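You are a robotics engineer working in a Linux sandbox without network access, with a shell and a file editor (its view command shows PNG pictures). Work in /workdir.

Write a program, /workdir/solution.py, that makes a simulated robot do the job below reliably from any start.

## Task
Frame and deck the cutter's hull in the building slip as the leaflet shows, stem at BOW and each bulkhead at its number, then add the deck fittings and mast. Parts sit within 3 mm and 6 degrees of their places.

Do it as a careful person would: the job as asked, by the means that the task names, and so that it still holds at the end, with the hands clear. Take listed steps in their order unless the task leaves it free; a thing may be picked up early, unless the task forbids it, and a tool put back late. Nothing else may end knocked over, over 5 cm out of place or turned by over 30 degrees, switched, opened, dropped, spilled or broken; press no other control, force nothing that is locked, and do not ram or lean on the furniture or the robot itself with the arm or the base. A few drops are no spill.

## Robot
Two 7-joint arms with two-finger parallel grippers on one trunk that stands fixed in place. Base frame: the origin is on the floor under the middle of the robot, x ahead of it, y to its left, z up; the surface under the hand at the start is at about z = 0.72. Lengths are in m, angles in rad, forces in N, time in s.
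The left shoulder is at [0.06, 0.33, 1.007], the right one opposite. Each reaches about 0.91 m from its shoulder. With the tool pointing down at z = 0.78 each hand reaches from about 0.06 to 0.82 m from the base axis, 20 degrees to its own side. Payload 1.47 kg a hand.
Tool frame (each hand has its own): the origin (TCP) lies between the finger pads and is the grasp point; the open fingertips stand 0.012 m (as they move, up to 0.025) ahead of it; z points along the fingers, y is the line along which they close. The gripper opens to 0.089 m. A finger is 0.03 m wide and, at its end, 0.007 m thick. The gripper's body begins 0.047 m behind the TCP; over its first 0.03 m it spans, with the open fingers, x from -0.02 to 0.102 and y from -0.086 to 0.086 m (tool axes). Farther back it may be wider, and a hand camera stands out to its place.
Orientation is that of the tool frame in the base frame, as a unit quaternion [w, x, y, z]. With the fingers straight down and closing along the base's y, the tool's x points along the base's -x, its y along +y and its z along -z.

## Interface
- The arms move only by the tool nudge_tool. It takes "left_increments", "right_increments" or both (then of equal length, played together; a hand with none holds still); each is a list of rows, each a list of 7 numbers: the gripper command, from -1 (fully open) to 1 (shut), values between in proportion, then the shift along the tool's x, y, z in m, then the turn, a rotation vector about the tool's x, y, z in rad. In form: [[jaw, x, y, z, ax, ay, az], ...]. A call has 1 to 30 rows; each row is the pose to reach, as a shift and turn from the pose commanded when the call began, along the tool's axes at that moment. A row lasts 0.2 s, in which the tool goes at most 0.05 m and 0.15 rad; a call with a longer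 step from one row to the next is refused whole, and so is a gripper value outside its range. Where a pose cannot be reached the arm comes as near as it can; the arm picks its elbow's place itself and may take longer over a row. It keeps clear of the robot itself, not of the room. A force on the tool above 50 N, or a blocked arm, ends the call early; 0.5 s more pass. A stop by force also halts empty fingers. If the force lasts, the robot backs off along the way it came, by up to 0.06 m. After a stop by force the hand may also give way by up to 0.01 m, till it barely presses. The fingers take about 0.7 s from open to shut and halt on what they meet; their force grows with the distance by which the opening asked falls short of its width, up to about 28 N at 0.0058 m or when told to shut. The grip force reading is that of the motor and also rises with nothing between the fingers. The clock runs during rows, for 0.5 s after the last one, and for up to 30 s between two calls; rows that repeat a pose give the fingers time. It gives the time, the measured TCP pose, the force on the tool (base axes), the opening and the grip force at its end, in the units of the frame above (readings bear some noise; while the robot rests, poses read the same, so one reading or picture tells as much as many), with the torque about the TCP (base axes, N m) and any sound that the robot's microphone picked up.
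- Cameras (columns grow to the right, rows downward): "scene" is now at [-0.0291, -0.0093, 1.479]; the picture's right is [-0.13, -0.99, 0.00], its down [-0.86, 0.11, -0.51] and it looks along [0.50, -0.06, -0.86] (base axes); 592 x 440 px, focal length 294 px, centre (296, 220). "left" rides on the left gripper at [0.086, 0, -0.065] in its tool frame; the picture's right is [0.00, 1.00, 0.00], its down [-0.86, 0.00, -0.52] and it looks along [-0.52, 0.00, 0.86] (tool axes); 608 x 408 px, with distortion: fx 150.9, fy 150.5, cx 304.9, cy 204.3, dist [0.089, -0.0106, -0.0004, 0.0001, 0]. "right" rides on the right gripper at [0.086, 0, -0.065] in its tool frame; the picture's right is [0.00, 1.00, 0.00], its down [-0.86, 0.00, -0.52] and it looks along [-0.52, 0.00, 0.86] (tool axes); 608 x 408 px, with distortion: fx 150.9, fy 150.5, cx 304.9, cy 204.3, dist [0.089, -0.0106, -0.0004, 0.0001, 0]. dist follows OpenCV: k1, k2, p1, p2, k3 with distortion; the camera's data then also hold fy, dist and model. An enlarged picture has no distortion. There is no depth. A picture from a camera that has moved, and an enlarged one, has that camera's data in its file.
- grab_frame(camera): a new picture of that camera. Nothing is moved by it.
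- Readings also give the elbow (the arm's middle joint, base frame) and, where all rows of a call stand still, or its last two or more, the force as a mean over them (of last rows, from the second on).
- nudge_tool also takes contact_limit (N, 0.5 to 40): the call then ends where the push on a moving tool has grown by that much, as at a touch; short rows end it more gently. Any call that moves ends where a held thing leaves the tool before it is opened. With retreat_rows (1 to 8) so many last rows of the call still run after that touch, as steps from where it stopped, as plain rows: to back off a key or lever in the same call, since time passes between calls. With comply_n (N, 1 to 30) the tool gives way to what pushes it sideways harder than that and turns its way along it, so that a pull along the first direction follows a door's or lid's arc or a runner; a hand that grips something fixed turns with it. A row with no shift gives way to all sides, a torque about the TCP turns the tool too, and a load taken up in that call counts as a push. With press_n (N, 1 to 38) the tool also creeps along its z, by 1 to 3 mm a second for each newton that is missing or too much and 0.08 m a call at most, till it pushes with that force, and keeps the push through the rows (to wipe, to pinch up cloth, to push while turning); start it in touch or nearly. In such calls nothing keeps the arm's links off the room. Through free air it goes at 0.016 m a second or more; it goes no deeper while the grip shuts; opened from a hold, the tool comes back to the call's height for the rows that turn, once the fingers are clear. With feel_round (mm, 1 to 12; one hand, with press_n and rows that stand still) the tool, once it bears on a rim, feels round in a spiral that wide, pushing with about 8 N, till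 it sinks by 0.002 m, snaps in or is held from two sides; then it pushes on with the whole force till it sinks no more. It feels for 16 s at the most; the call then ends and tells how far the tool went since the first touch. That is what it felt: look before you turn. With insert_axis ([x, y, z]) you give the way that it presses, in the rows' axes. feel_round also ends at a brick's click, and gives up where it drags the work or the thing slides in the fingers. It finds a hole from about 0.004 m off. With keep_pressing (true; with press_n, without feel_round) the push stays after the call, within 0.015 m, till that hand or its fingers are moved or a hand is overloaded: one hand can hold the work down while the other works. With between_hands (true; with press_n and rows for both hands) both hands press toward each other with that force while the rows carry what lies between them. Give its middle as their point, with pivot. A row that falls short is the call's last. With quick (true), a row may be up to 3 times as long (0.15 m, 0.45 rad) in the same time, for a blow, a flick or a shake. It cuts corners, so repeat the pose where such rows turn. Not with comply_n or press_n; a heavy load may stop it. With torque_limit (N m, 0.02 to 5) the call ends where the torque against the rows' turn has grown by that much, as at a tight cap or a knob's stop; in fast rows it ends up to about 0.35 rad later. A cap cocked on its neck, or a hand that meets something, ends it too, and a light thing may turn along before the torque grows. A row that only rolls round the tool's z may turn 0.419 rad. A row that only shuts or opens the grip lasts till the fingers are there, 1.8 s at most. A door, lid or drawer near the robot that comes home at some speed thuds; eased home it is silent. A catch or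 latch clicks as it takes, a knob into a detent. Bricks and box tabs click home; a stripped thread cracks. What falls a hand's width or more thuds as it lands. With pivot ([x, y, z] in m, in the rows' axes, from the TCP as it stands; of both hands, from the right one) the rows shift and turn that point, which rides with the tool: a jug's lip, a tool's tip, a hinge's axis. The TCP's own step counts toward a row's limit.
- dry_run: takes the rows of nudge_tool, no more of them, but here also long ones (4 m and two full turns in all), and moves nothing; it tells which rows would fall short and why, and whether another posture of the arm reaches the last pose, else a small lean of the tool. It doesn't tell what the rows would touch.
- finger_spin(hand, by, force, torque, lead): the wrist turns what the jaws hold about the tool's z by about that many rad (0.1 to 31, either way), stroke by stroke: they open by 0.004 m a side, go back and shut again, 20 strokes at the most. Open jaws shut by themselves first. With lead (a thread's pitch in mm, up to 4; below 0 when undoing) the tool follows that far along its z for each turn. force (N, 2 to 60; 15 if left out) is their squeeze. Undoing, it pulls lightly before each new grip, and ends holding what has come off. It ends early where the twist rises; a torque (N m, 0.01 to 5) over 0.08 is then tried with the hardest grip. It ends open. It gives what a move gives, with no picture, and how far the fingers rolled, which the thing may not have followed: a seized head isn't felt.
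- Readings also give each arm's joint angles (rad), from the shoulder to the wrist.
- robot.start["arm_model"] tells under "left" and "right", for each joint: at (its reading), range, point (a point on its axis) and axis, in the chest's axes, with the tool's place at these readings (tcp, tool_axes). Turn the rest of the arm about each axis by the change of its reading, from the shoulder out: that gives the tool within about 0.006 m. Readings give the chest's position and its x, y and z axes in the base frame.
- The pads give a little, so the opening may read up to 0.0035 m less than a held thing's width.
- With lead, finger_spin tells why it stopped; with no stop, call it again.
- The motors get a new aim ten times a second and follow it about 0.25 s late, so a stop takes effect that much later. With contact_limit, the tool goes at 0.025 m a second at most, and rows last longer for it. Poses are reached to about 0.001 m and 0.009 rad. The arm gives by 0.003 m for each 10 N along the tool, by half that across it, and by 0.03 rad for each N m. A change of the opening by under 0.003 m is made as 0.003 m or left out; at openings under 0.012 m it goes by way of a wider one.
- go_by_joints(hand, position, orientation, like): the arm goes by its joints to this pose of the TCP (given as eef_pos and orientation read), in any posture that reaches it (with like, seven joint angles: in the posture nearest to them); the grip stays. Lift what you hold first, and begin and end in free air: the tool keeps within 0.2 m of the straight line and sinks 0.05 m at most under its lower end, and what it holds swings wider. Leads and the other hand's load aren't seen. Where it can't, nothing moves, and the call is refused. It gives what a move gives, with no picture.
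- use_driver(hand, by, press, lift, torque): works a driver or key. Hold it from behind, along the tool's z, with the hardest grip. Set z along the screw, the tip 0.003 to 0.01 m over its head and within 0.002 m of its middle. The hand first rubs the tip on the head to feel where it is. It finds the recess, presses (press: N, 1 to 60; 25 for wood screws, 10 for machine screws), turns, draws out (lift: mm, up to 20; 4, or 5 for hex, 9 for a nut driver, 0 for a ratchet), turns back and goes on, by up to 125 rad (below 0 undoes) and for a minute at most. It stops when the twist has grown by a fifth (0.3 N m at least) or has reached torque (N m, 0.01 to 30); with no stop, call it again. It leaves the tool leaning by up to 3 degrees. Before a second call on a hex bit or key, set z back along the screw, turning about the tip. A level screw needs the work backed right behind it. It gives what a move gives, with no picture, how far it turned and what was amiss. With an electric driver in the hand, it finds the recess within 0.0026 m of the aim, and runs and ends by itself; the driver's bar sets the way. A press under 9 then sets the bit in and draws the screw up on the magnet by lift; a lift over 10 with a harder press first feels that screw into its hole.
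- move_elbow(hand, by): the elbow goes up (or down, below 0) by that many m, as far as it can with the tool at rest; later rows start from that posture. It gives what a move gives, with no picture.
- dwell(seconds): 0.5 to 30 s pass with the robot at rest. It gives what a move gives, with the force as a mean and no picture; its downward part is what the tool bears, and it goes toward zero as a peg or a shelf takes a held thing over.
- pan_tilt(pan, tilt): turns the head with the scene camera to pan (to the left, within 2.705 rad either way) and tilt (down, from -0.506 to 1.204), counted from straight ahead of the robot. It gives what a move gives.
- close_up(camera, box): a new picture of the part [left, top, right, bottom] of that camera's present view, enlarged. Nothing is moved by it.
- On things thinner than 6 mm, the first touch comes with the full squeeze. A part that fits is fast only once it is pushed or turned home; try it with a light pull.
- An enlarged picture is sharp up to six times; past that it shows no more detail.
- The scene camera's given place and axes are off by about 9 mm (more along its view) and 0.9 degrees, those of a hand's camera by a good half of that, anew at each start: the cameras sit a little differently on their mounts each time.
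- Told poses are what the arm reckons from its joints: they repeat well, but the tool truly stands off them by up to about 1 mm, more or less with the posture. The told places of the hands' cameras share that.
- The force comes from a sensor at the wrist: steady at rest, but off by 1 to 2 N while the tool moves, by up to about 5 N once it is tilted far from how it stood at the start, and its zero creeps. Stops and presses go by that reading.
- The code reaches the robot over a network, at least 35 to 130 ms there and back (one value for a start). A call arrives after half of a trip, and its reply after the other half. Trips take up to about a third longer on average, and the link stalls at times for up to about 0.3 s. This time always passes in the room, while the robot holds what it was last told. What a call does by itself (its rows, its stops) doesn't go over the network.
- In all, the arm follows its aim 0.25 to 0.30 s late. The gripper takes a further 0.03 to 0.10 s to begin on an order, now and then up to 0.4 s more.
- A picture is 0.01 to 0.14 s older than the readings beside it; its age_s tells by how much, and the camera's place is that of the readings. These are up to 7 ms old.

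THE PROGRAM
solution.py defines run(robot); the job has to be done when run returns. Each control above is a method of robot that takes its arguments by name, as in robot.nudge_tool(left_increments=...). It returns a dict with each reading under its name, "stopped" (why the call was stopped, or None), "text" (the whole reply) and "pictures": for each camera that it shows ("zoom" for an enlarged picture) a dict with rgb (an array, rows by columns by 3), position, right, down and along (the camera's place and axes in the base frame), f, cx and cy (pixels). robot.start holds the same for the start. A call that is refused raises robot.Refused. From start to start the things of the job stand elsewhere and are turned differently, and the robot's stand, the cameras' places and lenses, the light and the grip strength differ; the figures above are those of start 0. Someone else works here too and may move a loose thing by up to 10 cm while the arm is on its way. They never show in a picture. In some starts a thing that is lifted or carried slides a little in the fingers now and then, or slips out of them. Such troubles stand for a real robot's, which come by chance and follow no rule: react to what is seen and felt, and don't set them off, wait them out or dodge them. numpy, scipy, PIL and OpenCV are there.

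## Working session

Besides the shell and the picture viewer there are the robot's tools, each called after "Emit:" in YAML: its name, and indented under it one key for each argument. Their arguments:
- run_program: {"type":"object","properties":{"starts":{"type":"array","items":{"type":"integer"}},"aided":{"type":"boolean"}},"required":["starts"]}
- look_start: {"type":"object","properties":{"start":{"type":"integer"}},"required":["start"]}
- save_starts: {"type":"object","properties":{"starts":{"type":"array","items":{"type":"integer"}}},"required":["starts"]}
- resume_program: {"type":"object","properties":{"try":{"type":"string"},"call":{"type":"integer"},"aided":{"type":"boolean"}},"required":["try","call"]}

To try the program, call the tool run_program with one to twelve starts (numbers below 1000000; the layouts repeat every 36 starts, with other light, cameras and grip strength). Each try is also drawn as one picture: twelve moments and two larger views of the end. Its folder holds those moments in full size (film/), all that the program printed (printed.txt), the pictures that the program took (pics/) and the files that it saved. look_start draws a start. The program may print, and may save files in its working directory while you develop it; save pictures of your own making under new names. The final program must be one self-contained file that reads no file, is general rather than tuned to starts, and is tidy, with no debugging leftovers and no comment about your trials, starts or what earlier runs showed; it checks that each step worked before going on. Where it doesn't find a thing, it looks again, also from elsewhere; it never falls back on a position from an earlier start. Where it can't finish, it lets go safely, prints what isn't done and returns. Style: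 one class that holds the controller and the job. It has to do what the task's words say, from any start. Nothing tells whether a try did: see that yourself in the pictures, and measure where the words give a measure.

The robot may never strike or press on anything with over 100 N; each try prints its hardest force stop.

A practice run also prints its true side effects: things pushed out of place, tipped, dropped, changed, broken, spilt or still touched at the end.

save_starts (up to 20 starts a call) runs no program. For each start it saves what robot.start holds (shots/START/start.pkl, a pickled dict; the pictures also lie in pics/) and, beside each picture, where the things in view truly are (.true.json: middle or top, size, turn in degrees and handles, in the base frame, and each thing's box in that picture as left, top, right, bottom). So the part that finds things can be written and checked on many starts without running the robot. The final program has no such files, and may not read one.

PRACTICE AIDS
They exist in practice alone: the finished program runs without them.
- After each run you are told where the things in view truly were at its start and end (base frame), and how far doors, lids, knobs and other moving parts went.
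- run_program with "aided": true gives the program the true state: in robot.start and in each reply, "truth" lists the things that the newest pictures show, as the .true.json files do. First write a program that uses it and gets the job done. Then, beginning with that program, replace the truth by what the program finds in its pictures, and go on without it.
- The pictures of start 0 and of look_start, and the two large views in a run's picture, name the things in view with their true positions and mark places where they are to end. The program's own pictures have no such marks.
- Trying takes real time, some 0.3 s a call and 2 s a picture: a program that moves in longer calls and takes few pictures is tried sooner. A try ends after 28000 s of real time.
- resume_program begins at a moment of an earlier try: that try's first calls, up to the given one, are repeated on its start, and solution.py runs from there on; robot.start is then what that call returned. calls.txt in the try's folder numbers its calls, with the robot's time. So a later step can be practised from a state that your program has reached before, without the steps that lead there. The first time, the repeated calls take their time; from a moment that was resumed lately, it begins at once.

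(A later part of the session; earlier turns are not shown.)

```bash
cd /workdir && cat src/c_with_scan.py src/d_arm.py
```

```text
# ---------------------------------------------------------------- finding things by colour

# Ranges of redness, yellowness and brightness, counted from the mat's, and of darkness within
# a bright frame; then how soft their limits are.
ANY = (-9, 9)
HUES = {"white": ((0.08, 0.22), (-0.05, 0.12), (0.55, 9), ANY), "pane": ((-0.5, 0.08), (-0.2, 0.1), (-0.4, 9), (0.5, 9)),
        "ply": ((0.31, 0.43), (0.10, 0.22), ANY, ANY), "red": ((0.52, 9), (-9, 0.15), ANY, ANY),
        "yellow": ((0.27, 0.5), (0.3, 9), ANY, ANY)}
SOFTNESS = (0.05, 0.06, 0.15, 0.15)


def tints(rgb):
    """Redness, yellowness and brightness of each pixel, on a logarithmic scale."""
    red, green, blue = np.log(cv2.GaussianBlur(rgb.astype(np.float32), (0, 0), 0.8) + 4).transpose(2, 0, 1)
    return np.dstack([red - green, red - blue - 1.7 * (red - green), (red + green + blue) / 3])


def mat_tint(views):
    """The tint of the mat, which is the least red thing in wide pictures."""
    tint = np.vstack([tints(view.rgb).reshape(-1, 3) for view in views])
    tint = tint[tint[:, 2] > 3.5]
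    return np.median(tint[tint[:, 0] < np.percentile(tint[:, 0], 12)], axis=0)


def colour_maps(view, mat):
    """How well each pixel agrees with each of the kit's colours, from 0 to 1. Panes take in the bars between them."""
    tint = tints(view.rgb) - mat
    scale = view.f / (view.camera[2, 3] - MAT)
    pane, bar = (cv2.getStructuringElement(cv2.MORPH_ELLIPSE, [2 * int(radius * scale) + 3] * 2)
                 for radius in (0.006, 0.004))
    tint = np.dstack([tint, cv2.morphologyEx(tint[..., 2], cv2.MORPH_BLACKHAT, pane)])
    misses = [(tint - np.clip(tint, *np.array(ranges).T)) / SOFTNESS for ranges in HUES.values()]
    maps = np.exp(-0.5 * np.sum(np.square(misses), -1)).astype(np.float32)
    maps[1] = cv2.morphologyEx(maps[1], cv2.MORPH_CLOSE, bar)
    return maps


def blank(view, shape, T):
    """Take the pixels of a part that has been found out of a view's colour maps."""
    pixels = project(view, apply(T, shape.skin[::2]))[0]
    column, row = np.round(pixels[in_picture(view, pixels, 0)]).astype(int).T
    mask = np.zeros(view.maps.shape[1:], np.uint8)
    mask[row, column] = 1
    view.maps = view.maps * (1 - cv2.dilate(mask, np.ones((5, 5))))


def signature(shape, attitude):
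    """For a part that rests in an attitude: points that show it from above and points beside
    it, each with the index of the colour that the former should have and the latter not."""
    random = np.random.default_rng(0)
    points = apply(attitude, shape.skin)
    cells = np.round(points[:, :2] / 0.002).astype(int)
    cells -= cells.min(0) - 6
    tops = np.full(cells.max(0) + 7, -1.0)
    np.maximum.at(tops, tuple(cells.T), points[:, 2])
    free = (tops == -1).astype(np.uint8)
    away = cv2.distanceTransform(free, cv2.DIST_L2, 3) - cv2.distanceTransform(1 - free, cv2.DIST_L2, 3)
    shown = (points[:, 2] > tops[tuple(cells.T)] - 0.0005) & (shape.hues >= 0)
    shown = random.permutation(np.flatnonzero(shown if shown.any() else shape.hues >= 0))[:4000]
    ring = np.argwhere((away > 1.5) & (away < 3.5))
    side = np.round(np.arctan2(*np.gradient(away))[tuple(ring.T)] * 2 / np.pi).astype(int) % 4
    odds = 1 / np.bincount(side)[side]
    ring = (random.choice(ring, 100, p=odds / odds.sum()) - cells[0]) * 0.002 + points[0, :2]
    apart = np.linalg.norm(points[shown, :2] - ring[:, None], axis=2)
    nearest = shown[np.argmin(apart + random.uniform(0, 0.02, apart.shape), axis=1)]
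    inside = np.c_[np.resize(shown, 50), nearest[:50]].ravel()
    return (points[inside], shape.hues[inside]), (np.c_[ring, points[nearest, 2]], shape.hues[nearest])


def likeness(views, marks, places, count=100):
    """How much the views look like a signature at places (rows of x, y, z and yaw)."""
    cos, sin = np.cos(places[:, 3:]), np.sin(places[:, 3:])
    means = []
    for points, colours in marks:
        x, y, z = points[:count].T
        world = np.dstack([cos * x - sin * y, sin * x + cos * y, 0 * cos + z]) + places[:, None, :3]
        total, weight = 0.003, 0.01
        for view in views:
            pixels = project(view, world)[0]
            seen = in_picture(view, pixels, 0)
            column, row = np.round(pixels * seen[..., None]).astype(int).transpose(2, 0, 1)
            steep = seen * unit(view.camera[:3, 3] - places[:, :3])[:, 2:] ** 6
            total, weight = total + steep * view.maps[colours[:count], row, column], weight + steep
        means.append(np.mean(total / weight, 1))
    return means[0] - means[1]


def scan(views, shape, attitude, height, most=20000, keep=6):
    """The poses, with their likeness, at which the views best show a part that rests in an
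    attitude with its origin at a height."""
    random = np.random.default_rng(0)
    marks = signature(shape, attitude)
    points, colours = marks[0]
    colour = min(set(colours), key=lambda k: sum(view.maps[k].sum() for view in views) / np.sum(colours == k) ** 2)
    places = []
    for view in views:
        odds = view.maps[colour].ravel().astype(float) ** 2 + 1e-9
        draws = int(np.clip(3 * odds.sum(), 30, most))
        row, column = np.divmod(random.choice(len(odds), draws, p=odds / odds.sum()), view.maps.shape[2])
        rays = np.c_[(np.c_[column, row] - view.centre) / view.f, np.ones(draws)] @ view.camera[:3, :3].T
        anchor, yaw = random.choice(points[colours == colour], draws), random.uniform(0, 2 * np.pi, draws)
        eye = view.camera[:3, 3]
        hits = eye + rays * ((height + anchor[:, 2] - eye[2]) / np.minimum(rays[:, 2], -0.1))[:, None]
        drawn = np.c_[hits - Rotation.from_rotvec(np.outer(yaw, UP)).apply(anchor), yaw]
        places.append(drawn[np.argsort(-likeness([view], marks, drawn, 16))[:draws // 60 + 10]])
    places = np.vstack(places)
    radius = np.linalg.norm(points[:, :2], axis=1).max() + 0.005
    for step in (0.012, 0.008, 0.004, 0.002, 0.001):
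        score = likeness(views, marks, places)
        order, leaders = np.argsort(-score), []
        while len(order) and len(leaders) < 2 * keep:
            leaders.append(order[0])
            order = order[np.linalg.norm(places[order, :2] - places[order[0], :2], axis=1) > 0.02]
        found = [(score[k], pose(places[k, :3]) @ turn(z=places[k, 3]) @ attitude) for k in leaders[:keep]]
        jitter = random.normal(size=(100 * len(leaders), 4)) * (step, step, 0, step / radius)
        places = np.r_[places[leaders], np.repeat(places[leaders], 100, 0) + jitter * random.random(jitter.shape) ** 2]
    return found


ROUND_ABOUT = unit(np.array([v for v in product(range(-2, 3), repeat=3) if np.abs(v).max() == 2], float))


def signatures(shape):
    """A part's signatures from all round in its own axes: points and colours, by direction and by on or beside."""
    if shape.signatures is None:
        points, colours = [], []
        for direction in ROUND_ABOUT:
            attitude = pose(rotation=Rotation.align_vectors(UP, direction)[0].as_matrix())
            marks = signature(shape, attitude)
            points.append([apply(inv(attitude), rows) for rows, _ in marks])
            colours.append([hues for _, hues in marks])
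        shape.signatures = np.array(points), np.array(colours)
    return shape.signatures


def novelty(view, bodies):
    """Where a view has each colour although the known bodies should not show it there, and how far off they are."""
    cell = int(np.ceil(0.0013 * view.f / max(view.camera[2, 3] - MAT - 0.09, 0.05)))
    front = np.full(np.array(view.image.shape[:2]) // cell + 1, 80000)
    for shape, T in bodies:
        pixels, depth = project(view, apply(T, shape.skin))
        seen = in_picture(view, pixels, 0) & (depth > 0.02)
        column, row = (pixels[seen] // cell).astype(int).T
        np.minimum.at(front, (row, column), (depth[seen] / MM).astype(int) * 8 + shape.hues[seen] + 1)
    front = front.repeat(cell, 0).repeat(cell, 1)[:view.image.shape[0], :view.image.shape[1]]
    expected = [cv2.dilate(np.uint8(front % 8 == k + 1), np.ones((2 * cell + 1,) * 2)) for k in range(len(HUES))]
    return view.maps * (1 - np.array(expected)), front // 8 * MM


def evidence(views, shape, turns, places, count):
    """How much the views speak for a part at some poses, given as rotation matrices and places of its origin."""
    points, colours = signatures(shape)
    total, weight = 0, 0.5
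    for view in views:
        sight = np.einsum("nij,ni->nj", turns, view.camera[:3, 3] - places) - shape.corners.mean(0)
        side = np.argmax(sight @ ROUND_ABOUT.T, 1)
        world = points[side, :, :count] @ turns.transpose(0, 2, 1)[:, None] + places[:, None, None]
        pixels, depth = project(view, world)
        seen = in_picture(view, pixels, 0)
        column, row = np.moveaxis((pixels * seen[..., None] + 0.5).astype(int), -1, 0)
        index = colours[side, :, :count], row, column
        shown = seen & (depth < view.depths[row, column] + 0.006)
        new = view.novel[index] * shown
        total = total + np.mean(new[:, 0] + (0.5 * view.maps[index] - 0.3)[:, 0] * shown[:, 0] - new[:, 1], 1)
        weight = weight + seen[:, 0].mean(1)
    return total / weight


def hunt(views, shape, others, hints, spot, reach, draws=150000, keep=6):
    """The poses within a reach of a spot at which some views best show a part that may lie anyhow and on anything.
    It may well be turned as in one of some hints."""
    random = np.random.default_rng(0)
    points, colours = signatures(shape)
    middle = shape.corners.mean(0)
    extremes = shape.corners[np.unique(np.argmax(ROUND_ABOUT @ shape.corners.T, 1))]
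    faces = Rotation.create_group("O")
    props = np.vstack([apply(T, other.skin[::400]) for other, T in others])
    props = props[props[:, 2] > MAT + 0.02]
    radius = np.linalg.norm(extremes - middle, axis=1).max() + 0.01
    for view in views:
        view.novel, view.depths = novelty(view, others)

    def rate(turns, places, count):
        centres = places + turns @ middle
        astray = np.linalg.norm(centres[:, :2] - np.clip(centres[:, :2], spot - reach, spot + reach), axis=1)
        support = np.max((cdist(centres[:, :2], props[:, :2]) < radius) * props[:, 2], 1, initial=MAT + 0.02)
        lowest = places[:, 2] + (turns[:, 2] @ extremes.T).min(1)
        unfounded = np.abs(lowest - np.clip(lowest, TABLE - 0.002, support))
        return evidence(views, shape, turns, places, count) - 5 * astray - 30 * unfounded

    found = []
    for view in views * (draws // len(views) // 10000 + 1):
        flat = Rotation.from_rotvec(np.outer(random.uniform(0, 7, 5000), UP)) * faces[random.integers(24, size=5000)]
        near = Rotation.from_matrix(np.resize([T[:3, :3] for T in hints] or [np.eye(3)], (1500, 3, 3)))
        turns = Rotation.concatenate([flat, near, Rotation.random(3500, random)])
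        turns = (turns * Rotation.from_rotvec(random.normal(size=(10000, 3)) * random.uniform(0, 0.2, (10000, 1))))
        turns = turns.as_matrix()
        side = np.argmax(turns[:, 2] @ ROUND_ABOUT.T, 1)
        pick = random.integers(points.shape[2], size=len(turns))
        anchors = np.einsum("nij,nj->ni", turns, points[side, 0, pick])
        pixels = np.zeros((len(turns), 2))
        for colour in np.unique(colours):
            odds = cv2.blur(view.novel[colour], (5, 5)).ravel().astype(float) ** 2 + 1e-9
            rows = colours[side, 0, pick] == colour
            drawn = random.choice(len(odds), rows.sum(), p=odds / odds.sum())
            pixels[rows] = np.transpose(np.divmod(drawn, view.novel.shape[2])[::-1])
        rays = np.c_[(pixels - view.centre) / view.f, np.ones(len(pixels))] @ view.camera[:3, :3].T
        heights = MAT + np.maximum(random.uniform(-0.07, 0.09, len(turns)), 0) - (turns[:, 2] @ extremes.T).min(1)
        eye = view.camera[:3, 3]
        places = eye + rays * ((heights + anchors[:, 2] - eye[2]) / np.minimum(rays[:, 2], -0.1))[:, None] - anchors
        good = np.argsort(-rate(turns, places, 14))[:150]
        found.append((turns[good], places[good]))
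    turns, places = (np.concatenate(rows) for rows in zip(*found))
    apart = np.clip(np.max(reach) / 10, 0.012, 0.03)
    for step, most in ((12, 60), (10, 50), (8, 40), (6, 30), (5, 25), (4, 20), (3, 15), (2, 12), (1.5, 12), (0, keep)):
        order, leaders = np.argsort(-rate(turns, places, 40 if step > 5 else 100)), []
        corners = extremes @ turns.transpose(0, 2, 1) + places[:, None]
        while len(order) and len(leaders) < most:
            leaders.append(order[0])
            order = order[np.linalg.norm(corners[order] - corners[order[0]], axis=2).mean(1) > apart]
        copies = np.repeat(leaders, 100 if step else 1)
        jitter = random.normal(size=(len(copies), 6)) * random.random((len(copies), 6)) * loosely(shape, step)
        jitter[::100] = 0
        centres = places[copies] + turns[copies] @ middle + jitter[:, :3] * MM
        turns = turns[copies] @ Rotation.from_rotvec(jitter[:, 3:] * DEG).as_matrix()
        places = centres - turns @ middle
    return [pose(place, rotation) for place, rotation in zip(places, turns)]


def colouring(views, shape, T, others):
    """How well the pictures have a model's colours where it would show."""
    index = np.flatnonzero(shape.hues >= 0)
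    index = np.random.default_rng(0).choice(index, 600)
    points, agreement = apply(T, shape.skin[index]), [np.zeros(5)]
    for view in views:
        pixels = project(view, points)[0]
        shown = in_picture(view, pixels, 0) & ~hidden(points, view.camera[:3, 3], [(shape, T), *others, *view.fingers])
        column, row = np.round(pixels[shown]).astype(int).T
        agreement.append(view.maps[shape.hues[index[shown]], row, column])
    return np.concatenate(agreement).mean()


def beam_match(views, shape, T):
    """How sharply the red top edge of a frame ends where its model's does."""
    half = shape.corners[:, 1].max()
    points = apply(T, [(x, side * (half + step), 0) for step in (-0.0013, 0.0013) for side in (1, -1)
                       for x in (-0.001, 0.001)])
    total, weight = 0, 1e-9
    for view in views:
        pixels = project(view, points)[0]
        if in_picture(view, pixels, 1).all():
            colours = cv2.remap(view.image, pixels[None].astype(np.float32), None, cv2.INTER_LINEAR)[0]
            redness = colours[:, 0] - colours[:, 1]
            steep = 1.001 - abs(unit(view.camera[:3, 3] - T[:3, 3]) @ T[:3, 1])
            total, weight = total + steep ** 4 * (redness[:4].mean() - redness[4:].mean()), weight + steep ** 4
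    return total / weight


# ---------------------------------------------------------------- the controller

class Setback(Exception):
    """A step did not work."""


class Shipwright:
    """Drives the robot and builds the hull."""

    def __init__(self, robot):
        self.robot = robot
        self.state = robot.start
        self.aim = {hand: self.tool(hand) for hand in SHOULDERS}
        self.opening = {hand: OPEN for hand in SHOULDERS}
        self.correction = {hand: np.eye(4) for hand in SHOULDERS}
        self.lens = {hand: robot.grab_frame(camera=hand)["pictures"][hand] for hand in SHOULDERS}
        self.mat = {}
        self.parked = set()
        self.busy = None
        self.load = None
        self.slip = new_part("slip", slip_model(), (0, 0, 0), None, [], rest=16)
        self.steps = leaflet(self.slip)
        self.parts = [part for step in self.steps for part in step]

    # ------------------------------------------------------------ moving

    def tool(self, hand):
        w, x, y, z = self.state[hand + "_orientation"]
        return pose(self.state[hand + "_eef_pos"], Rotation.from_quat([x, y, z, w]).as_matrix())

    def width(self, hand):
        return self.state[hand + "_gripper_width"]

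    def force(self, hand):
        return np.array(self.state[hand + "_contact_force"])

    def follow(self, hand, path, **options):
        """Take a tool through poses, a row each. Tells whether it got to the last one."""
        jaw = float(np.clip(1 - 2 * self.opening[hand] / OPEN, -1, 1))
        for first in range(0, len(path), 28):
            part = path[first:first + 28]
            rows = [[jaw, *row] for row in increments(self.aim[hand], part)]
            for rows, more in ((rows, options), ([[jaw, 0, 0, 0, 0, 0, 0]] * 4, {})):
                self.state = self.robot.nudge_tool(**{hand + "_increments": rows}, **more)
                distance, angle = gap(self.tool(hand), part[-1])
                there = not self.state["stopped"] and distance < 0.008 and angle < 0.06
                if there or self.state["stopped"]:
                    break
            self.aim[hand] = part[-1] if there else self.tool(hand)
            self.watch_load()
            if not there:
                return False
        return True

    def watch_load(self):
        """Keep track of the part in the hand."""
        if self.load:
            load, width = self.load, self.width(self.load.hand)
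            load.part.pose = self.tool(load.hand) @ load.held
            if width < 0.002:
                self.load = None
                raise Setback(f"the {load.part.name} slipped from the fingers")
            if abs(width - load.width) > 0.003:
                load.width = width
                raise Setback(f"the {load.part.name} turned in the fingers")

    def move(self, hand, *goals, step=0.04, **options):
        path = [self.aim[hand]]
        for goal in goals:
            path += line(hand, path[-1], goal, step)
        return self.follow(hand, path[1:], **options)

    def settle(self, hand):
        """Let a tool in free air come to rest, and trim it onto its aim."""
        goal = self.aim[hand]
        for _ in range(3):
            self.follow(hand, [goal] * 2)
            miss = to_vector(inv(goal) @ self.tool(hand))
            if np.linalg.norm(miss[:3]) < 0.0008 and np.linalg.norm(miss[3:]) < 0.006:
                self.aim[hand] = goal @ from_vector(miss / 3)
                break
            self.aim[hand] = goal @ from_vector(miss * 0.8)

    def grip(self, hand, opening):
        self.opening[hand] = opening
        self.follow(hand, [self.aim[hand]] * 2)

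    def open_up(self, hand):
        """Have the fingers open wide, after rising to where there is room for that."""
        if self.opening[hand] != OPEN:
            T = roomy(self.aim[hand], self.cloud())
            if T is not self.aim[hand]:
                self.move(hand, T, step=0.01)
            self.opening[hand] = OPEN

    def reset_posture(self, hand, goal):
        """Go by the joints to a pose, into the posture with the elbow up."""
        mirror = 1 if hand == "right" else -1
        roll, bend, twist = wrist_angles(hand, goal)
        like = [mirror * heading(hand, goal[:3, 3]), 0.0, 0.0, 2.2, mirror * roll, bend, -mirror * twist]
        x, y, z, w = Rotation.from_matrix(goal[:3, :3]).as_quat()
        try:
            self.state = self.robot.go_by_joints(hand=hand, position=goal[:3, 3].tolist(),
                                                 orientation=[w, x, y, z], like=list(map(float, like)))
        except self.robot.Refused:
            return
        self.aim[hand] = goal if gap(goal, self.tool(hand))[0] < 0.008 else self.tool(hand)

    def wound_up(self, hand):
        """Whether the upper arm has twisted far from its usual posture."""
        return abs(self.state[hand + "_joint angles"][2]) > 1.4

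    def cloud(self, *without):
        """Points on all the things whose places are known, on the stands, and on the leaflet behind the slip."""
        if self.slip.pose is None:
            return np.zeros((1, 3))
        things = [apply(T, shape.skin[::3]) for shape, T in self.bodies(*without)]
        stands = [apply(part.stood, block) for part in self.parts if part.stood is not None for block in part.stand]
        return np.vstack([*things, *stands, apply(self.slip.pose, EASEL)])

    def bodies(self, *without):
        return [(part.shape, part.pose) for part in [self.slip, *self.parts]
                if part.pose is not None and not any(part is other for other in without)]

    def park(self, hand):
        if hand not in self.parked:
            self.travel(hand, parking(hand), alone=False)
            if self.wound_up(hand):
                self.reset_posture(hand, parking(hand))
            self.parked.add(hand)

    def can_reach(self, hand, *goals):
        """Whether the robot itself reckons that a hand gets down to a pose, and on to some more."""
        path = [*line(hand, self.aim[hand], within_reach(hand, raised(goals[0], 0.1)), 0.1, 0.4),
                raised(goals[0], 0.04), *goals]
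        rows = [[0.0, *row] for row in increments(self.aim[hand], path)]
        return "every row is in reach" in self.robot.dry_run(**{hand + "_increments": rows})["text"]

    def clear_for(self, hand):
        """Have the other hand make way for one."""
        self.park(OTHER[hand])
        self.busy = hand

    def travel(self, hand, goal, alone=True):
        """Take a hand to a pose over whatever stands between; to be alone, it has the other one make way."""
        if alone:
            self.clear_for(hand)
        self.parked.discard(hand)
        cloud = self.cloud(*([self.load.part] if self.load and self.load.hand == hand else []))
        for attempt in range(3):
            ends = (self.aim[hand], goal)
            for height in np.arange(max(T[2, 3] for T in ends), CEILING + 0.1, 0.015):
                over = [within_reach(hand, raised(T, height - T[2, 3])) if height > T[2, 3] + 0.03
                        else raised(T, height - T[2, 3]) for T in ends]
                if all(self.passes(hand, T, cloud) for T in line(hand, *over, step=0.025)):
                    break
            path = [*line(hand, ends[0], over[0]), *line(hand, *over), *line(hand, over[1], goal, step=0.015)]
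            if self.follow(hand, path):
                return self.settle(hand)
            if attempt < 2:
                self.untangle(hand, goal if attempt == 0 else parking(hand))
        raise Setback(f"the {hand} hand cannot get where it should")

    def untangle(self, hand, goal):
        """Raise an arm that has got stuck, and bring it anew to high over a pose."""
        here, there = (within_reach(hand, raised(T, CEILING - T[2, 3])) for T in (self.aim[hand], goal))
        self.move(hand, raised(self.aim[hand], 0.05), here)
        self.reset_posture(hand, there)

    def passes(self, hand, T, cloud):
        """Whether a hand at a pose is well clear of a cloud, with its load, which may have sagged."""
        if room(T, self.opening[hand], cloud) < 0.01:
            return False
        if not self.load or self.load.hand != hand:
            return True
        corners = apply(T @ self.load.held, self.load.part.shape.corners)
        low, high = corners.min(0) - (0.02, 0.02, 0.01 + sag(self.load)), corners.max(0) + (0.02, 0.02, 1)
        return not np.all((cloud > low) & (cloud < high), 1).any()

    def clear_over(self, hand, T):
        """The lowest pose over a tool pose at which a hand and its load are well clear of everything."""
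        cloud = self.cloud(self.load.part)
        while not self.passes(hand, T, cloud):
            T = raised(T, 0.01)
        return T

    def creep(self, hand, goal, limit, step=0.002):
        """Go slowly to a pose until a touch. Gives the distance that is left."""
        self.move(hand, goal, step=step, contact_limit=limit)
        return gap(self.tool(hand), goal)[0]

    # ------------------------------------------------------------ looking

    def picture(self, hand, points, margin=0.006):
        """An enlarged picture of a hand's camera that takes in some points."""
        lens = self.lens[hand]
        local = apply(inv(self.tool(hand) @ MOUNT @ self.correction[hand]), points)
        local = local[local[:, 2] > 0.02] if local[:, 2].max() > 0.02 else UP[None]
        flat = local[:, :2] / local[:, 2:]
        flat = np.clip(np.r_[flat - margin / local[:, 2:], flat + margin / local[:, 2:]], (-1.7, -1.2), (1.7, 1.2))
        low, high = flat.min(0), flat.max(0)
        middle, half = (low + high) / 2, np.maximum((high - low) / 2, (0.3, 0.2))
        half = max(half / (1, 0.67)) * np.array([1, 0.67])
        middle = np.clip(middle, np.minimum(half - (1.7, 1.2), 0), np.maximum((1.7, 1.2) - half, 0))
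        rim = middle + half * np.array([(-1, 0), (1, 0), (0, -1), (0, 1)])
        square = np.sum(rim ** 2, 1, keepdims=True)
        pixels = rim * (1 + lens["dist"][0] * square + lens["dist"][1] * square ** 2) * lens["f"]
        pixels = np.clip(pixels + (lens["cx"], lens["cy"]), 0, lens["rgb"].shape[1::-1])
        window = [int(round(value)) for value in (*pixels.min(0), *pixels.max(0))]
        zoom = self.robot.close_up(camera=hand, box=window)["pictures"]["zoom"]
        view = make_view(zoom, self.tool(hand), self.correction[hand])
        view.fingers = [(hand_model(self.width(each)), self.tool(each)) for each in SHOULDERS]
        return view
```

```bash
cd /workdir && cat src/e_job.py src/f_plan.py
```

```text
    def look_down(self, hand, spots, size=0.2):
        """Pictures of the table below a hand's camera at some spots, with their colour maps."""
        views, frame = [], [(a * size, b * size, 0.3) for a in (-0.6, 0.95) for b in (-1, 1)]
        self.open_up(hand)
        for x, y in spots:
            T = pointing_down((x, y, MAT + 0.3), 0)
            with suppress(Setback):
                self.travel(hand, within_reach(hand, T))
            views.append(self.picture(hand, apply(T, frame)))
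        self.mat[hand] = mat_tint(views)
        for view in views:
            view.maps = colour_maps(view, self.mat[hand])
        return views

    def look_round(self, hand, spot, azimuths, points):
        """Pictures of some points from above a spot, with the camera toward each of the azimuths."""
        views = []
        self.open_up(hand)
        for azimuth in azimuths:
            with suppress(Setback):
                self.travel(hand, roomy(within_reach(hand, pointing_down(spot, azimuth)), self.cloud()))
            views.append(self.picture(hand, points))
        return views

    def look_twice(self, hand, T, points):
        """Two pictures from over a tool pose, the first with the wrist turned aside."""
        views = self.look_round(hand, T[:3, 3], [azimuth_of(T) - np.copysign(1.1, wrist_turn(hand, T))], points)
        self.travel(hand, roomy(T, self.cloud()))
        return views + [self.picture(hand, points)]

    def nearest_hand(self, spot):
        return min(SHOULDERS, key=lambda hand: np.linalg.norm(spot - SHOULDERS[hand]) - 0.08 * (hand == self.busy))

    def refit(self, part, views, doubt, guess=None, **more):
        return fit(views, part.shape, part.pose if guess is None else guess, doubt, self.bodies(part), **more)

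    # ------------------------------------------------------------ getting ready

    def prepare(self):
        for hand in SHOULDERS:
            self.move(hand, raised(self.aim[hand], CEILING - self.aim[hand][2, 3]))
            self.reset_posture(hand, parking(hand))
            self.parked.add(hand)
        self.find_slip()
        for hand in ("right", "left"):
            self.calibrate(hand)
        self.survey()

    def find_slip(self):
        """Find the slip, and which end of it is the bow: that one stands out farther past the rails."""
        slip, ends = self.slip, (np.eye(4), shift(0.016) @ turn(z=np.pi))
        for spot in ((0.53, -0.14), (0.42, -0.05), (0.6, -0.25), (0.42, -0.3), (0.6, 0.0)):
            T = scan(self.look_down("right", [spot], 0.33), slip.shape, np.eye(4), MAT + slip.rest, 150000)[0][1]
            view = self.picture("right", apply(T, slip.shape.corners), 0.04)
            for doubt in ((8, 5, 8, 1.2, 0.9, 0.9), (4, 2, 4, 1, 0.5, 0.5)):
                found = best([self.refit(slip, [view], doubt, T @ end) for end in ends])
                T = found.pose
            if found.share > 0.7:
                slip.pose, slip.sure = pose(T[:3, 3]) @ turn(z=yaw_of(T)), True
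                return
        raise Setback("the slip was not found")

    def calibrate(self, hand):
        """Find how a hand's camera sits on its mount, from pictures of the slip from all round."""
        slip, views = self.slip, []
        for height, azimuth, lean in ((0.19, -1.7, 0.45), (0.11, -1.7, 0), (0.19, -0.8, -0.15), (0.19, 0, 0.45),
                                      (0.19, 0.8, -0.15), (0.11, 1.7, 0), (0.19, 1.7, 0.45)):
            spot = apply(slip.pose, (0, 0, height))
            self.travel(hand, within_reach(hand, pointing_down(spot, heading(hand, spot) + azimuth) @ turn(y=lean)))
            views.append(self.picture(hand, apply(slip.pose, slip.shape.corners), 0.02))
        self.move(hand, raised(self.aim[hand], 0.09))
        for doubt in ((8, 8, 8, 1.2, 1.2, 1.2), (3, 3, 3, 0.5, 0.5, 0.5), (1, 1, 1, 0.4, 0.3, 0.3)):
            fits = [self.refit(slip, [view], doubt) for view in views]
            self.correction[hand], slip.pose = solve_mount(views, fits)
            for view in views:
                view.camera = view.tool @ MOUNT @ self.correction[hand]

    def overview(self):
        """Pictures of the whole work area."""
        views = []
        for hand, inner, outer in (("left", 0.1, 0.33), ("right", -0.12, -0.36)):
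            spots = [(-0.02, inner), (-0.02, outer), (-0.2, outer), (-0.2, inner)]
            views += self.look_down(hand, self.slip.pose[:2, 3] + spots)
        return views

    def survey(self):
        """Find the parts, the plainest first, each among what the ones before have left."""
        views = self.overview()
        order = ["keel", "deck", "stringer", "mast", "frame", "fitting"]
        parts = sorted(self.parts, key=lambda part: (order.index(part.kind), -len(part.shape.skin)))
        for part in 2 * parts:
            if not part.sure and part.kind != "fitting":
                self.recognise(part, views)
        for part in parts:
            for guess in [] if part.sure else self.sightings(part, views, attitudes(part)):
                if not part.sure:
                    self.examine(part, guess)
            with suppress(Setback):
                if not part.sure:
                    self.find(part)
                if part.stand and tilt_of(part.pose) < 0.2 and abs(part.pose[2, 3] - MAT - part.rest) < 0.006:
                    part.stood = pose((*part.pose[:2, 3], MAT)) @ turn(z=yaw_of(part.pose))

    def mask(self, views, *without):
        """Take the parts whose places are known out of the colour maps of some views."""
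        for view in views:
            for shape, T in self.bodies(*without):
                if not any(T is done for done in view.masked):
                    blank(view, shape, T)
                    view.masked.append(T)

    def mat_area(self):
        """The least and greatest x and y of the slip and of the parts that were found on their stands."""
        points = np.vstack([apply(self.slip.pose, self.slip.shape.corners)]
                           + [apply(part.stood, part.shape.corners) for part in self.parts if part.stood is not None])
        return points[:, :2].min(0), points[:, :2].max(0)

    def sightings(self, part, views, ways):
        """The likeliest few places at which some views show a part that rests in one of some ways."""
        self.mask(views, part)
        found = []
        for attitude, height in ways:
            for likely, T in scan(views, part.shape, attitude, MAT + height):
                outside = np.linalg.norm(T[:2, 3] - np.clip(T[:2, 3], *self.mat_area())) * (not part.stand)
                found.append((likely - 0.1 * tilt_of(T) - 3 * max(0, outside - 0.06), T))
        return distinct([T for _, T in sorted(found, key=lambda hit: -hit[0])], 0.025)[:6 if part.kind == "mast" else 4]

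    def settle_on(self, part, T):
        """Note where a part is. Of the poses that look alike, the one nearest to its last or to the kit's counts."""
        like = part.haunts[-1] if part.haunts else self.slip.pose @ turn(z=0.7)
        part.pose, part.sure = nearest_twin(part, T, like), True

    def recognise(self, part, views):
        """Find a part on its stand in wide views; for a frame, any of those that are still missing."""
        guesses = self.sightings(part, views, attitudes(part)[:1])
        if part.kind != "frame":
            found = best([self.refit(part, views, (5, 3, 2, 1, 1, 1), T @ way)
                          for T in guesses for way in look_alikes(part)], merit)
            if merit(found) > 0.72:
                self.settle_on(part, found.pose)
            return
        for T in guesses:
            near = [view for view in views if in_picture(view, project(view, T[:3, 3])[0], -40)]
            fits = [(frame, self.refit(frame, near, (2, 7, 0.7, 0.7, 0.7, 1.5), T)) for frame in self.kin(part)]
            for frame, found in sorted(fits, key=lambda pair: -pair[1].share):
                if found.share > 0.62 and beam_match(near, frame.shape, found.pose) > 0.28:
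                    self.settle_on(frame, found.pose)
                    break

    def kin(self, part):
        """The parts not yet found that could be taken for one."""
        return [other for other in self.parts if other.pose is None and other.kind == part.kind == "frame"
                or other is part and not part.sure]

    def look_over(self, points, height):
        """Three pictures of some points and what is near them, from at least a height over them."""
        spot = np.r_[(points.min(0) + points.max(0))[:2] / 2, points[:, 2].max() + height]
        hand = self.nearest_hand(spot)
        views = self.look_round(hand, spot, heading(hand, spot) + np.array([-1.2, 0, 1.2]), points)
        for view in views:
            view.maps = colour_maps(view, self.mat[hand])
        return views

    def make_out(self, part, views, guesses, middle, reach):
        """Fits of a part that may lie anyhow within a reach of a middle in some views, the best first."""
        others = self.bodies(part)
        guesses = [*guesses, *hunt(views, part.shape, others, guesses, middle[:2], reach)]
        fits = [self.refit(part, views, loosely(part.shape, 4), T @ way) for T in guesses for way in look_alikes(part)]
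        for found in fits:
            found.colouring = colouring(views, part.shape, found.pose, others)
        return sorted(fits, key=lambda found: -merit(found) - 0.4 * found.colouring)

    def examine(self, part, guess):
        """Look closely at where a part may be, and note it, or its kin, if it is there."""
        corners = apply(guess, part.shape.corners)
        views = self.look_over(np.r_[corners - (0.02, 0.02, 0), corners + (0.02, 0.02, 0)],
                               max(0.085, 0.5 * np.ptp(corners, axis=0).max()))
        first = self.make_out(part, views, [guess], corners.mean(0), 0.025)[0]
        owner, found = max(((other, self.refit(other, views, loosely(other.shape, 2), first.pose))
                            for other in self.kin(part)), key=lambda pair: merit(pair[1]))
        if merit(found) > 0.62 and first.colouring > 0.35:
            self.settle_on(owner, found.pose)
            if part.haunts:
                self.review(owner, views)

    def review(self, part, views):
        """A part that has moved may have knocked others: see which are still in place in some views of it."""
        for other in self.parts:
            if other.sure and not other.done and other is not part:
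                found = self.refit(other, views, loosely(other.shape, 1.5))
                if found.count > 40:
                    other.sure = found.share > 0.62
                    other.pose = found.pose if other.sure else other.pose

    def find(self, part):
        """Make sure of where a part is, looking ever more widely."""
        if part.pose is not None:
            part.haunts.append(part.pose)
        part.pose = None
        for reach in (0.12, 0.25, None) if part.haunts else (None, None):
            if reach:
                corners = apply(part.haunts[-1], part.shape.corners) * (1, 1, 0) + MAT * UP
                views = self.look_over(np.r_[corners - (reach, reach, 0), corners + (reach, reach, 0)], 0.15 + reach / 2)
                middle = corners.mean(0)
            else:
                views, (low, high) = self.overview(), self.mat_area()
                middle, reach = (low + high) / 2, (high - low) / 2 + 0.08
            fits = self.make_out(part, views, part.haunts[-2:], middle, reach)
            guesses = distinct([found.pose for found in fits if merit(found) > 0.3], 0.03)[:3]
            for guess in guesses + self.sightings(part, views, attitudes(part))[:2]:
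                self.examine(part, guess)
                if part.sure:
                    return
        raise Setback(f"the {part.name} was not found")

    def follow_board(self):
        """See whether the board that bears the slip has been shifted. All that is on it will have gone along."""
        slip, doubt = self.slip, (7, 7, 0.5, 0.2, 0.2, 1.5)
        members = [slip] + [part for part in self.parts if part.done]
        shape = joined([(member.shape, member.place[:3, 3]) for member in members])
        views = self.look_over(apply(slip.pose, shape.corners), 0.2)
        found = fit(views, shape, slip.pose, doubt)
        if found.share < 0.65:
            found = best([fit(views, shape, shift(x, y) @ slip.pose, doubt)
                          for x, y in product(np.arange(-0.075, 0.08, 0.025), repeat=2)])
        motion = pose((*found.pose[:2, 3], slip.pose[2, 3])) @ turn(z=yaw_of(found.pose)) @ inv(slip.pose)
        if found.share > 0.65 and sway(shape, to_vector(inv(slip.pose) @ motion @ slip.pose)[:, None]) > 0.002:
            for part in [slip, *self.parts]:
                part.pose, part.stood, *part.haunts = (T if T is None else motion @ T for T in (part.pose, part.stood, *part.haunts))
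        slip.sure = True

    # ------------------------------------------------------------ planning

    def berths(self, part):
        """The poses in which a part may end, reckoned from the part that it goes onto."""
        twins = part.twins if part.kind in ("fitting", "mast") else part.twins[:1]
        return [inv(part.base.place) @ part.place @ twin for twin in twins]

    def costs(self, part, T, rise, firm=False):
        """What it costs each hand (rows) to have a part at a pose by each of its holds (columns), or its firm ones."""
        corners, cloud = apply(T, part.shape.corners), self.cloud(part)
        floor = np.clip(corners[:, 2].min(), TABLE, MAT)
        near, far = (cloud[np.all((cloud > corners.min(0) - reach) & (cloud < corners.max(0) + reach), 1)]
                     for reach in (0.02, 0.25))
        costs = np.full((2, len(part.holds)), np.inf)
        for k, hold in enumerate(part.holds):
            tool = T @ hold.pose
            lowest = lowest_of_hand(tool, hold.opening)
            if hold.firm >= firm and tool[2, 2] < -0.45 and lowest > floor + 0.001 and room(tool, hold.opening, near) > 0:
                free = min(room(P, hold.opening, far, 0.004) for P in (tool, backed_off(tool, 0.03)))
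                if free > 0.0003:
                    costs[:, k] = [strain(hand, tool, rise) + 500 * (0.004 - free) + 1.5 * (lowest < MAT + 0.0005)
                                   for hand in SHOULDERS]
        return costs

    def routes(self, part):
        """Ways to bring a part to a berth, each as the hands and holds in turn, with the berth.
        Those in which it changes hands come last."""
        hands, holds, berths = list(SHOULDERS), part.holds, self.berths(part)
        own, tips = np.array([hold.cost for hold in holds]), np.vstack([hold.tips for hold in holds])
        for failed in part.setbacks:
            own += np.exp(-cdist(tips, failed.tips).min(1) / 0.008).reshape(-1, 2).mean(1) + [hold is failed for hold in holds]
        picks = self.costs(part, part.pose, part.lift) + own + [[0.2 * (hand != self.busy)] for hand in hands]
        puts = np.array([self.costs(part, part.base.pose @ berth, part.entry + 0.01, True) for berth in berths])
        homes, puts = puts.argmin(0), puts.min(0)

        def route(*grips):
            return [(hands[side], holds[k]) for side, k in grips], berths[homes[grips[-1]]]

        def partner(hold, costs):
            others = (k for k, in cheapest(costs) if hold.pose[:3, 2] @ holds[k].pose[:3, 2] < 0.55)
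            return next((k for k in islice(others, 40) if go_together(hold, holds[k])), None)

        for grip in cheapest(picks + puts, 12):
            yield route(grip)
        puts, relays = puts + own, []
        for side, k in cheapest(puts)[:120]:
            first = partner(holds[k], picks[1 - side])
            if first is not None:
                relays.append((picks[1 - side, first] + puts[side, k], (1 - side, first), (side, k)))
        for _, *grips in sorted(relays):
            yield route(*grips)
        relays = []
        for (k,), side in product(cheapest(own)[:200], (0, 1)):
            first, last = partner(holds[k], picks[side]), partner(holds[k], puts[side])
            if first is not None and last is not None:
                relays.append((picks[side, first] + own[k] + puts[side, last], (side, first), (1 - side, k), (side, last)))
        for _, *grips in sorted(relays):
            yield route(*grips)

    def plan(self, part):
        """The easiest route for a part whose ends the robot itself reckons to be in reach, if there is one."""
        beyond = []
        for grips, berth in self.routes(part):
            (taker, first), (putter, last) = grips[0], grips[-1]
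            ends = [(putter, part.base.pose @ berth @ last.pose), (taker, part.pose @ first.pose)]
            if not any(hand == other and np.all(np.array(gap(T, P)) < (0.02, 0.1))
                       for hand, T in ends for other, P in beyond):
                for hand, T in ends:
                    self.clear_for(hand)
                    if not self.can_reach(hand, T):
                        beyond.append((hand, T))
                        break
                else:
                    return grips, berth
        return [], None

    def ways_out(self, part):
        """Level shifts that bring a part into the open without running into much, the best first."""
        points = self.cloud(part)
        things, ground = KDTree(points), KDTree(points[:, :2])
        skin, area, ways = apply(part.pose, part.shape.skin[::10]) + 0.003 * UP, self.mat_area(), []
        for azimuth in np.arange(0, 360, 15) * DEG:
            snags = 0
            for distance in np.arange(0.01, 0.16, 0.01):
                step = distance * turn(z=azimuth)[:3, 0]
                snags += np.mean(things.query(skin + step, distance_upper_bound=0.002)[0] < 1)
                middle = (skin.mean(0) + step)[:2]
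                astray = np.linalg.norm(middle - np.clip(middle, *area))
                if distance > 0.025:
                    ways.append((snags + 2 * astray + 0.1 * distance - min(ground.query(middle)[0], 0.1), tuple(step)))
        ways = distinct([pose(step) for _, step in sorted(ways)], 0.025)[:10]
        return sorted(ways, key=lambda way: self.costs(part, way @ part.pose, part.lift).min() > 30)

    def presses(self, part, way):
        """The hands and tool poses in which shut fingertips can draw a part by a shift, the easiest first."""
        skin, cloud, presses = apply(part.pose, part.shape.skin), self.cloud(part), []
        cloud = cloud[np.linalg.norm(cloud - skin.mean(0), axis=1) < 0.35]
        for spot in [skin.mean(0), *skin[::len(skin) // 12]]:
            top = skin[np.linalg.norm((skin - spot)[:, :2], axis=1) < 0.008, 2].max(initial=0)
            for hand, azimuth, lean in product(SHOULDERS, range(0, 360, 30), range(-45, 46, 15)):
                T = pointing_down((*spot[:2], top), azimuth * DEG) @ turn(y=lean * DEG)
                T = T @ shift(x=0.012 * np.sign(lean), z=-fingertip(0))
                if top:
                    cost = strain(hand, T) + strain(hand, way @ T) + 60 * np.linalg.norm((spot - skin.mean(0))[:2])
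                    presses.append((cost, len(presses), hand, T))
        for cost, _, hand, T in sorted(presses):
            path = [*line(hand, T, way @ T, 0.02), *(withdrawn(P, back) for P in (T, way @ T) for back in (0, 0.04, 0.08))]
            if cost < 30 and lowest_of_hand(T, 0) > TABLE and all(room(P, 0, cloud) > 0.002 for P in path):
                yield hand, T

    def meet(self, hand, hold):
        """Bring the load to a pose low over the mat at which a hand can take it over by a hold."""
        self.clear_for(self.load.hand)
        load, cloud = self.load, self.cloud(self.load.part)
        grips = {load.hand: (inv(load.held), load.hold.opening), hand: (hold.pose, hold.opening)}
        left, right = (grips[side][0] for side in SHOULDERS)
        across, down = right[:3, 2] - left[:3, 2], right[:3, 2] + left[:3, 2] + 0.01 * left[:3, 0]
        level = pose(rotation=Rotation.align_vectors([(0, 1, 0), -UP], unit(np.array([across, down])), [np.inf, 1])[0].as_matrix())
        level = level @ pose(-(left + right)[:3, 3] / 2)
        spot = pose((self.slip.pose[0, 3] - 0.09, self.slip.pose[1, 3] / 3, MAT + 0.14))
        meetings = [spot @ turn(z=yaw) @ turn(x=tip) @ turn(y=roll * DEG) @ level
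                    for yaw in (0, -0.35, 0.35) for tip in (0, -0.3, 0.3) for roll in range(0, 360, 20)]
        costs = np.array([sum(strain(side, T @ tool) for side, (tool, _) in grips.items()) for T in meetings])
        for k, in cheapest(costs)[:12]:
            T = raised(meetings[k], -0.08)
            while (not self.passes(load.hand, T @ inv(load.held), cloud)
                   or apply(T, load.part.shape.corners)[:, 2].min() < MAT + 0.04
                   or any(room(T @ tool, OPEN, cloud) < 0.02 or lowest_of_hand(T @ tool, opening) < MAT + 0.04
                          for tool, opening in grips.values())):
                T = raised(T, 0.01)
            if self.can_reach(load.hand, T @ inv(load.held)):
                self.travel(load.hand, T @ inv(load.held))
                if self.can_reach(hand, withdrawn(T @ hold.pose, 0.075), T @ hold.pose):
                    return
        raise Setback(f"the hands cannot meet with the {load.part.name}")
```

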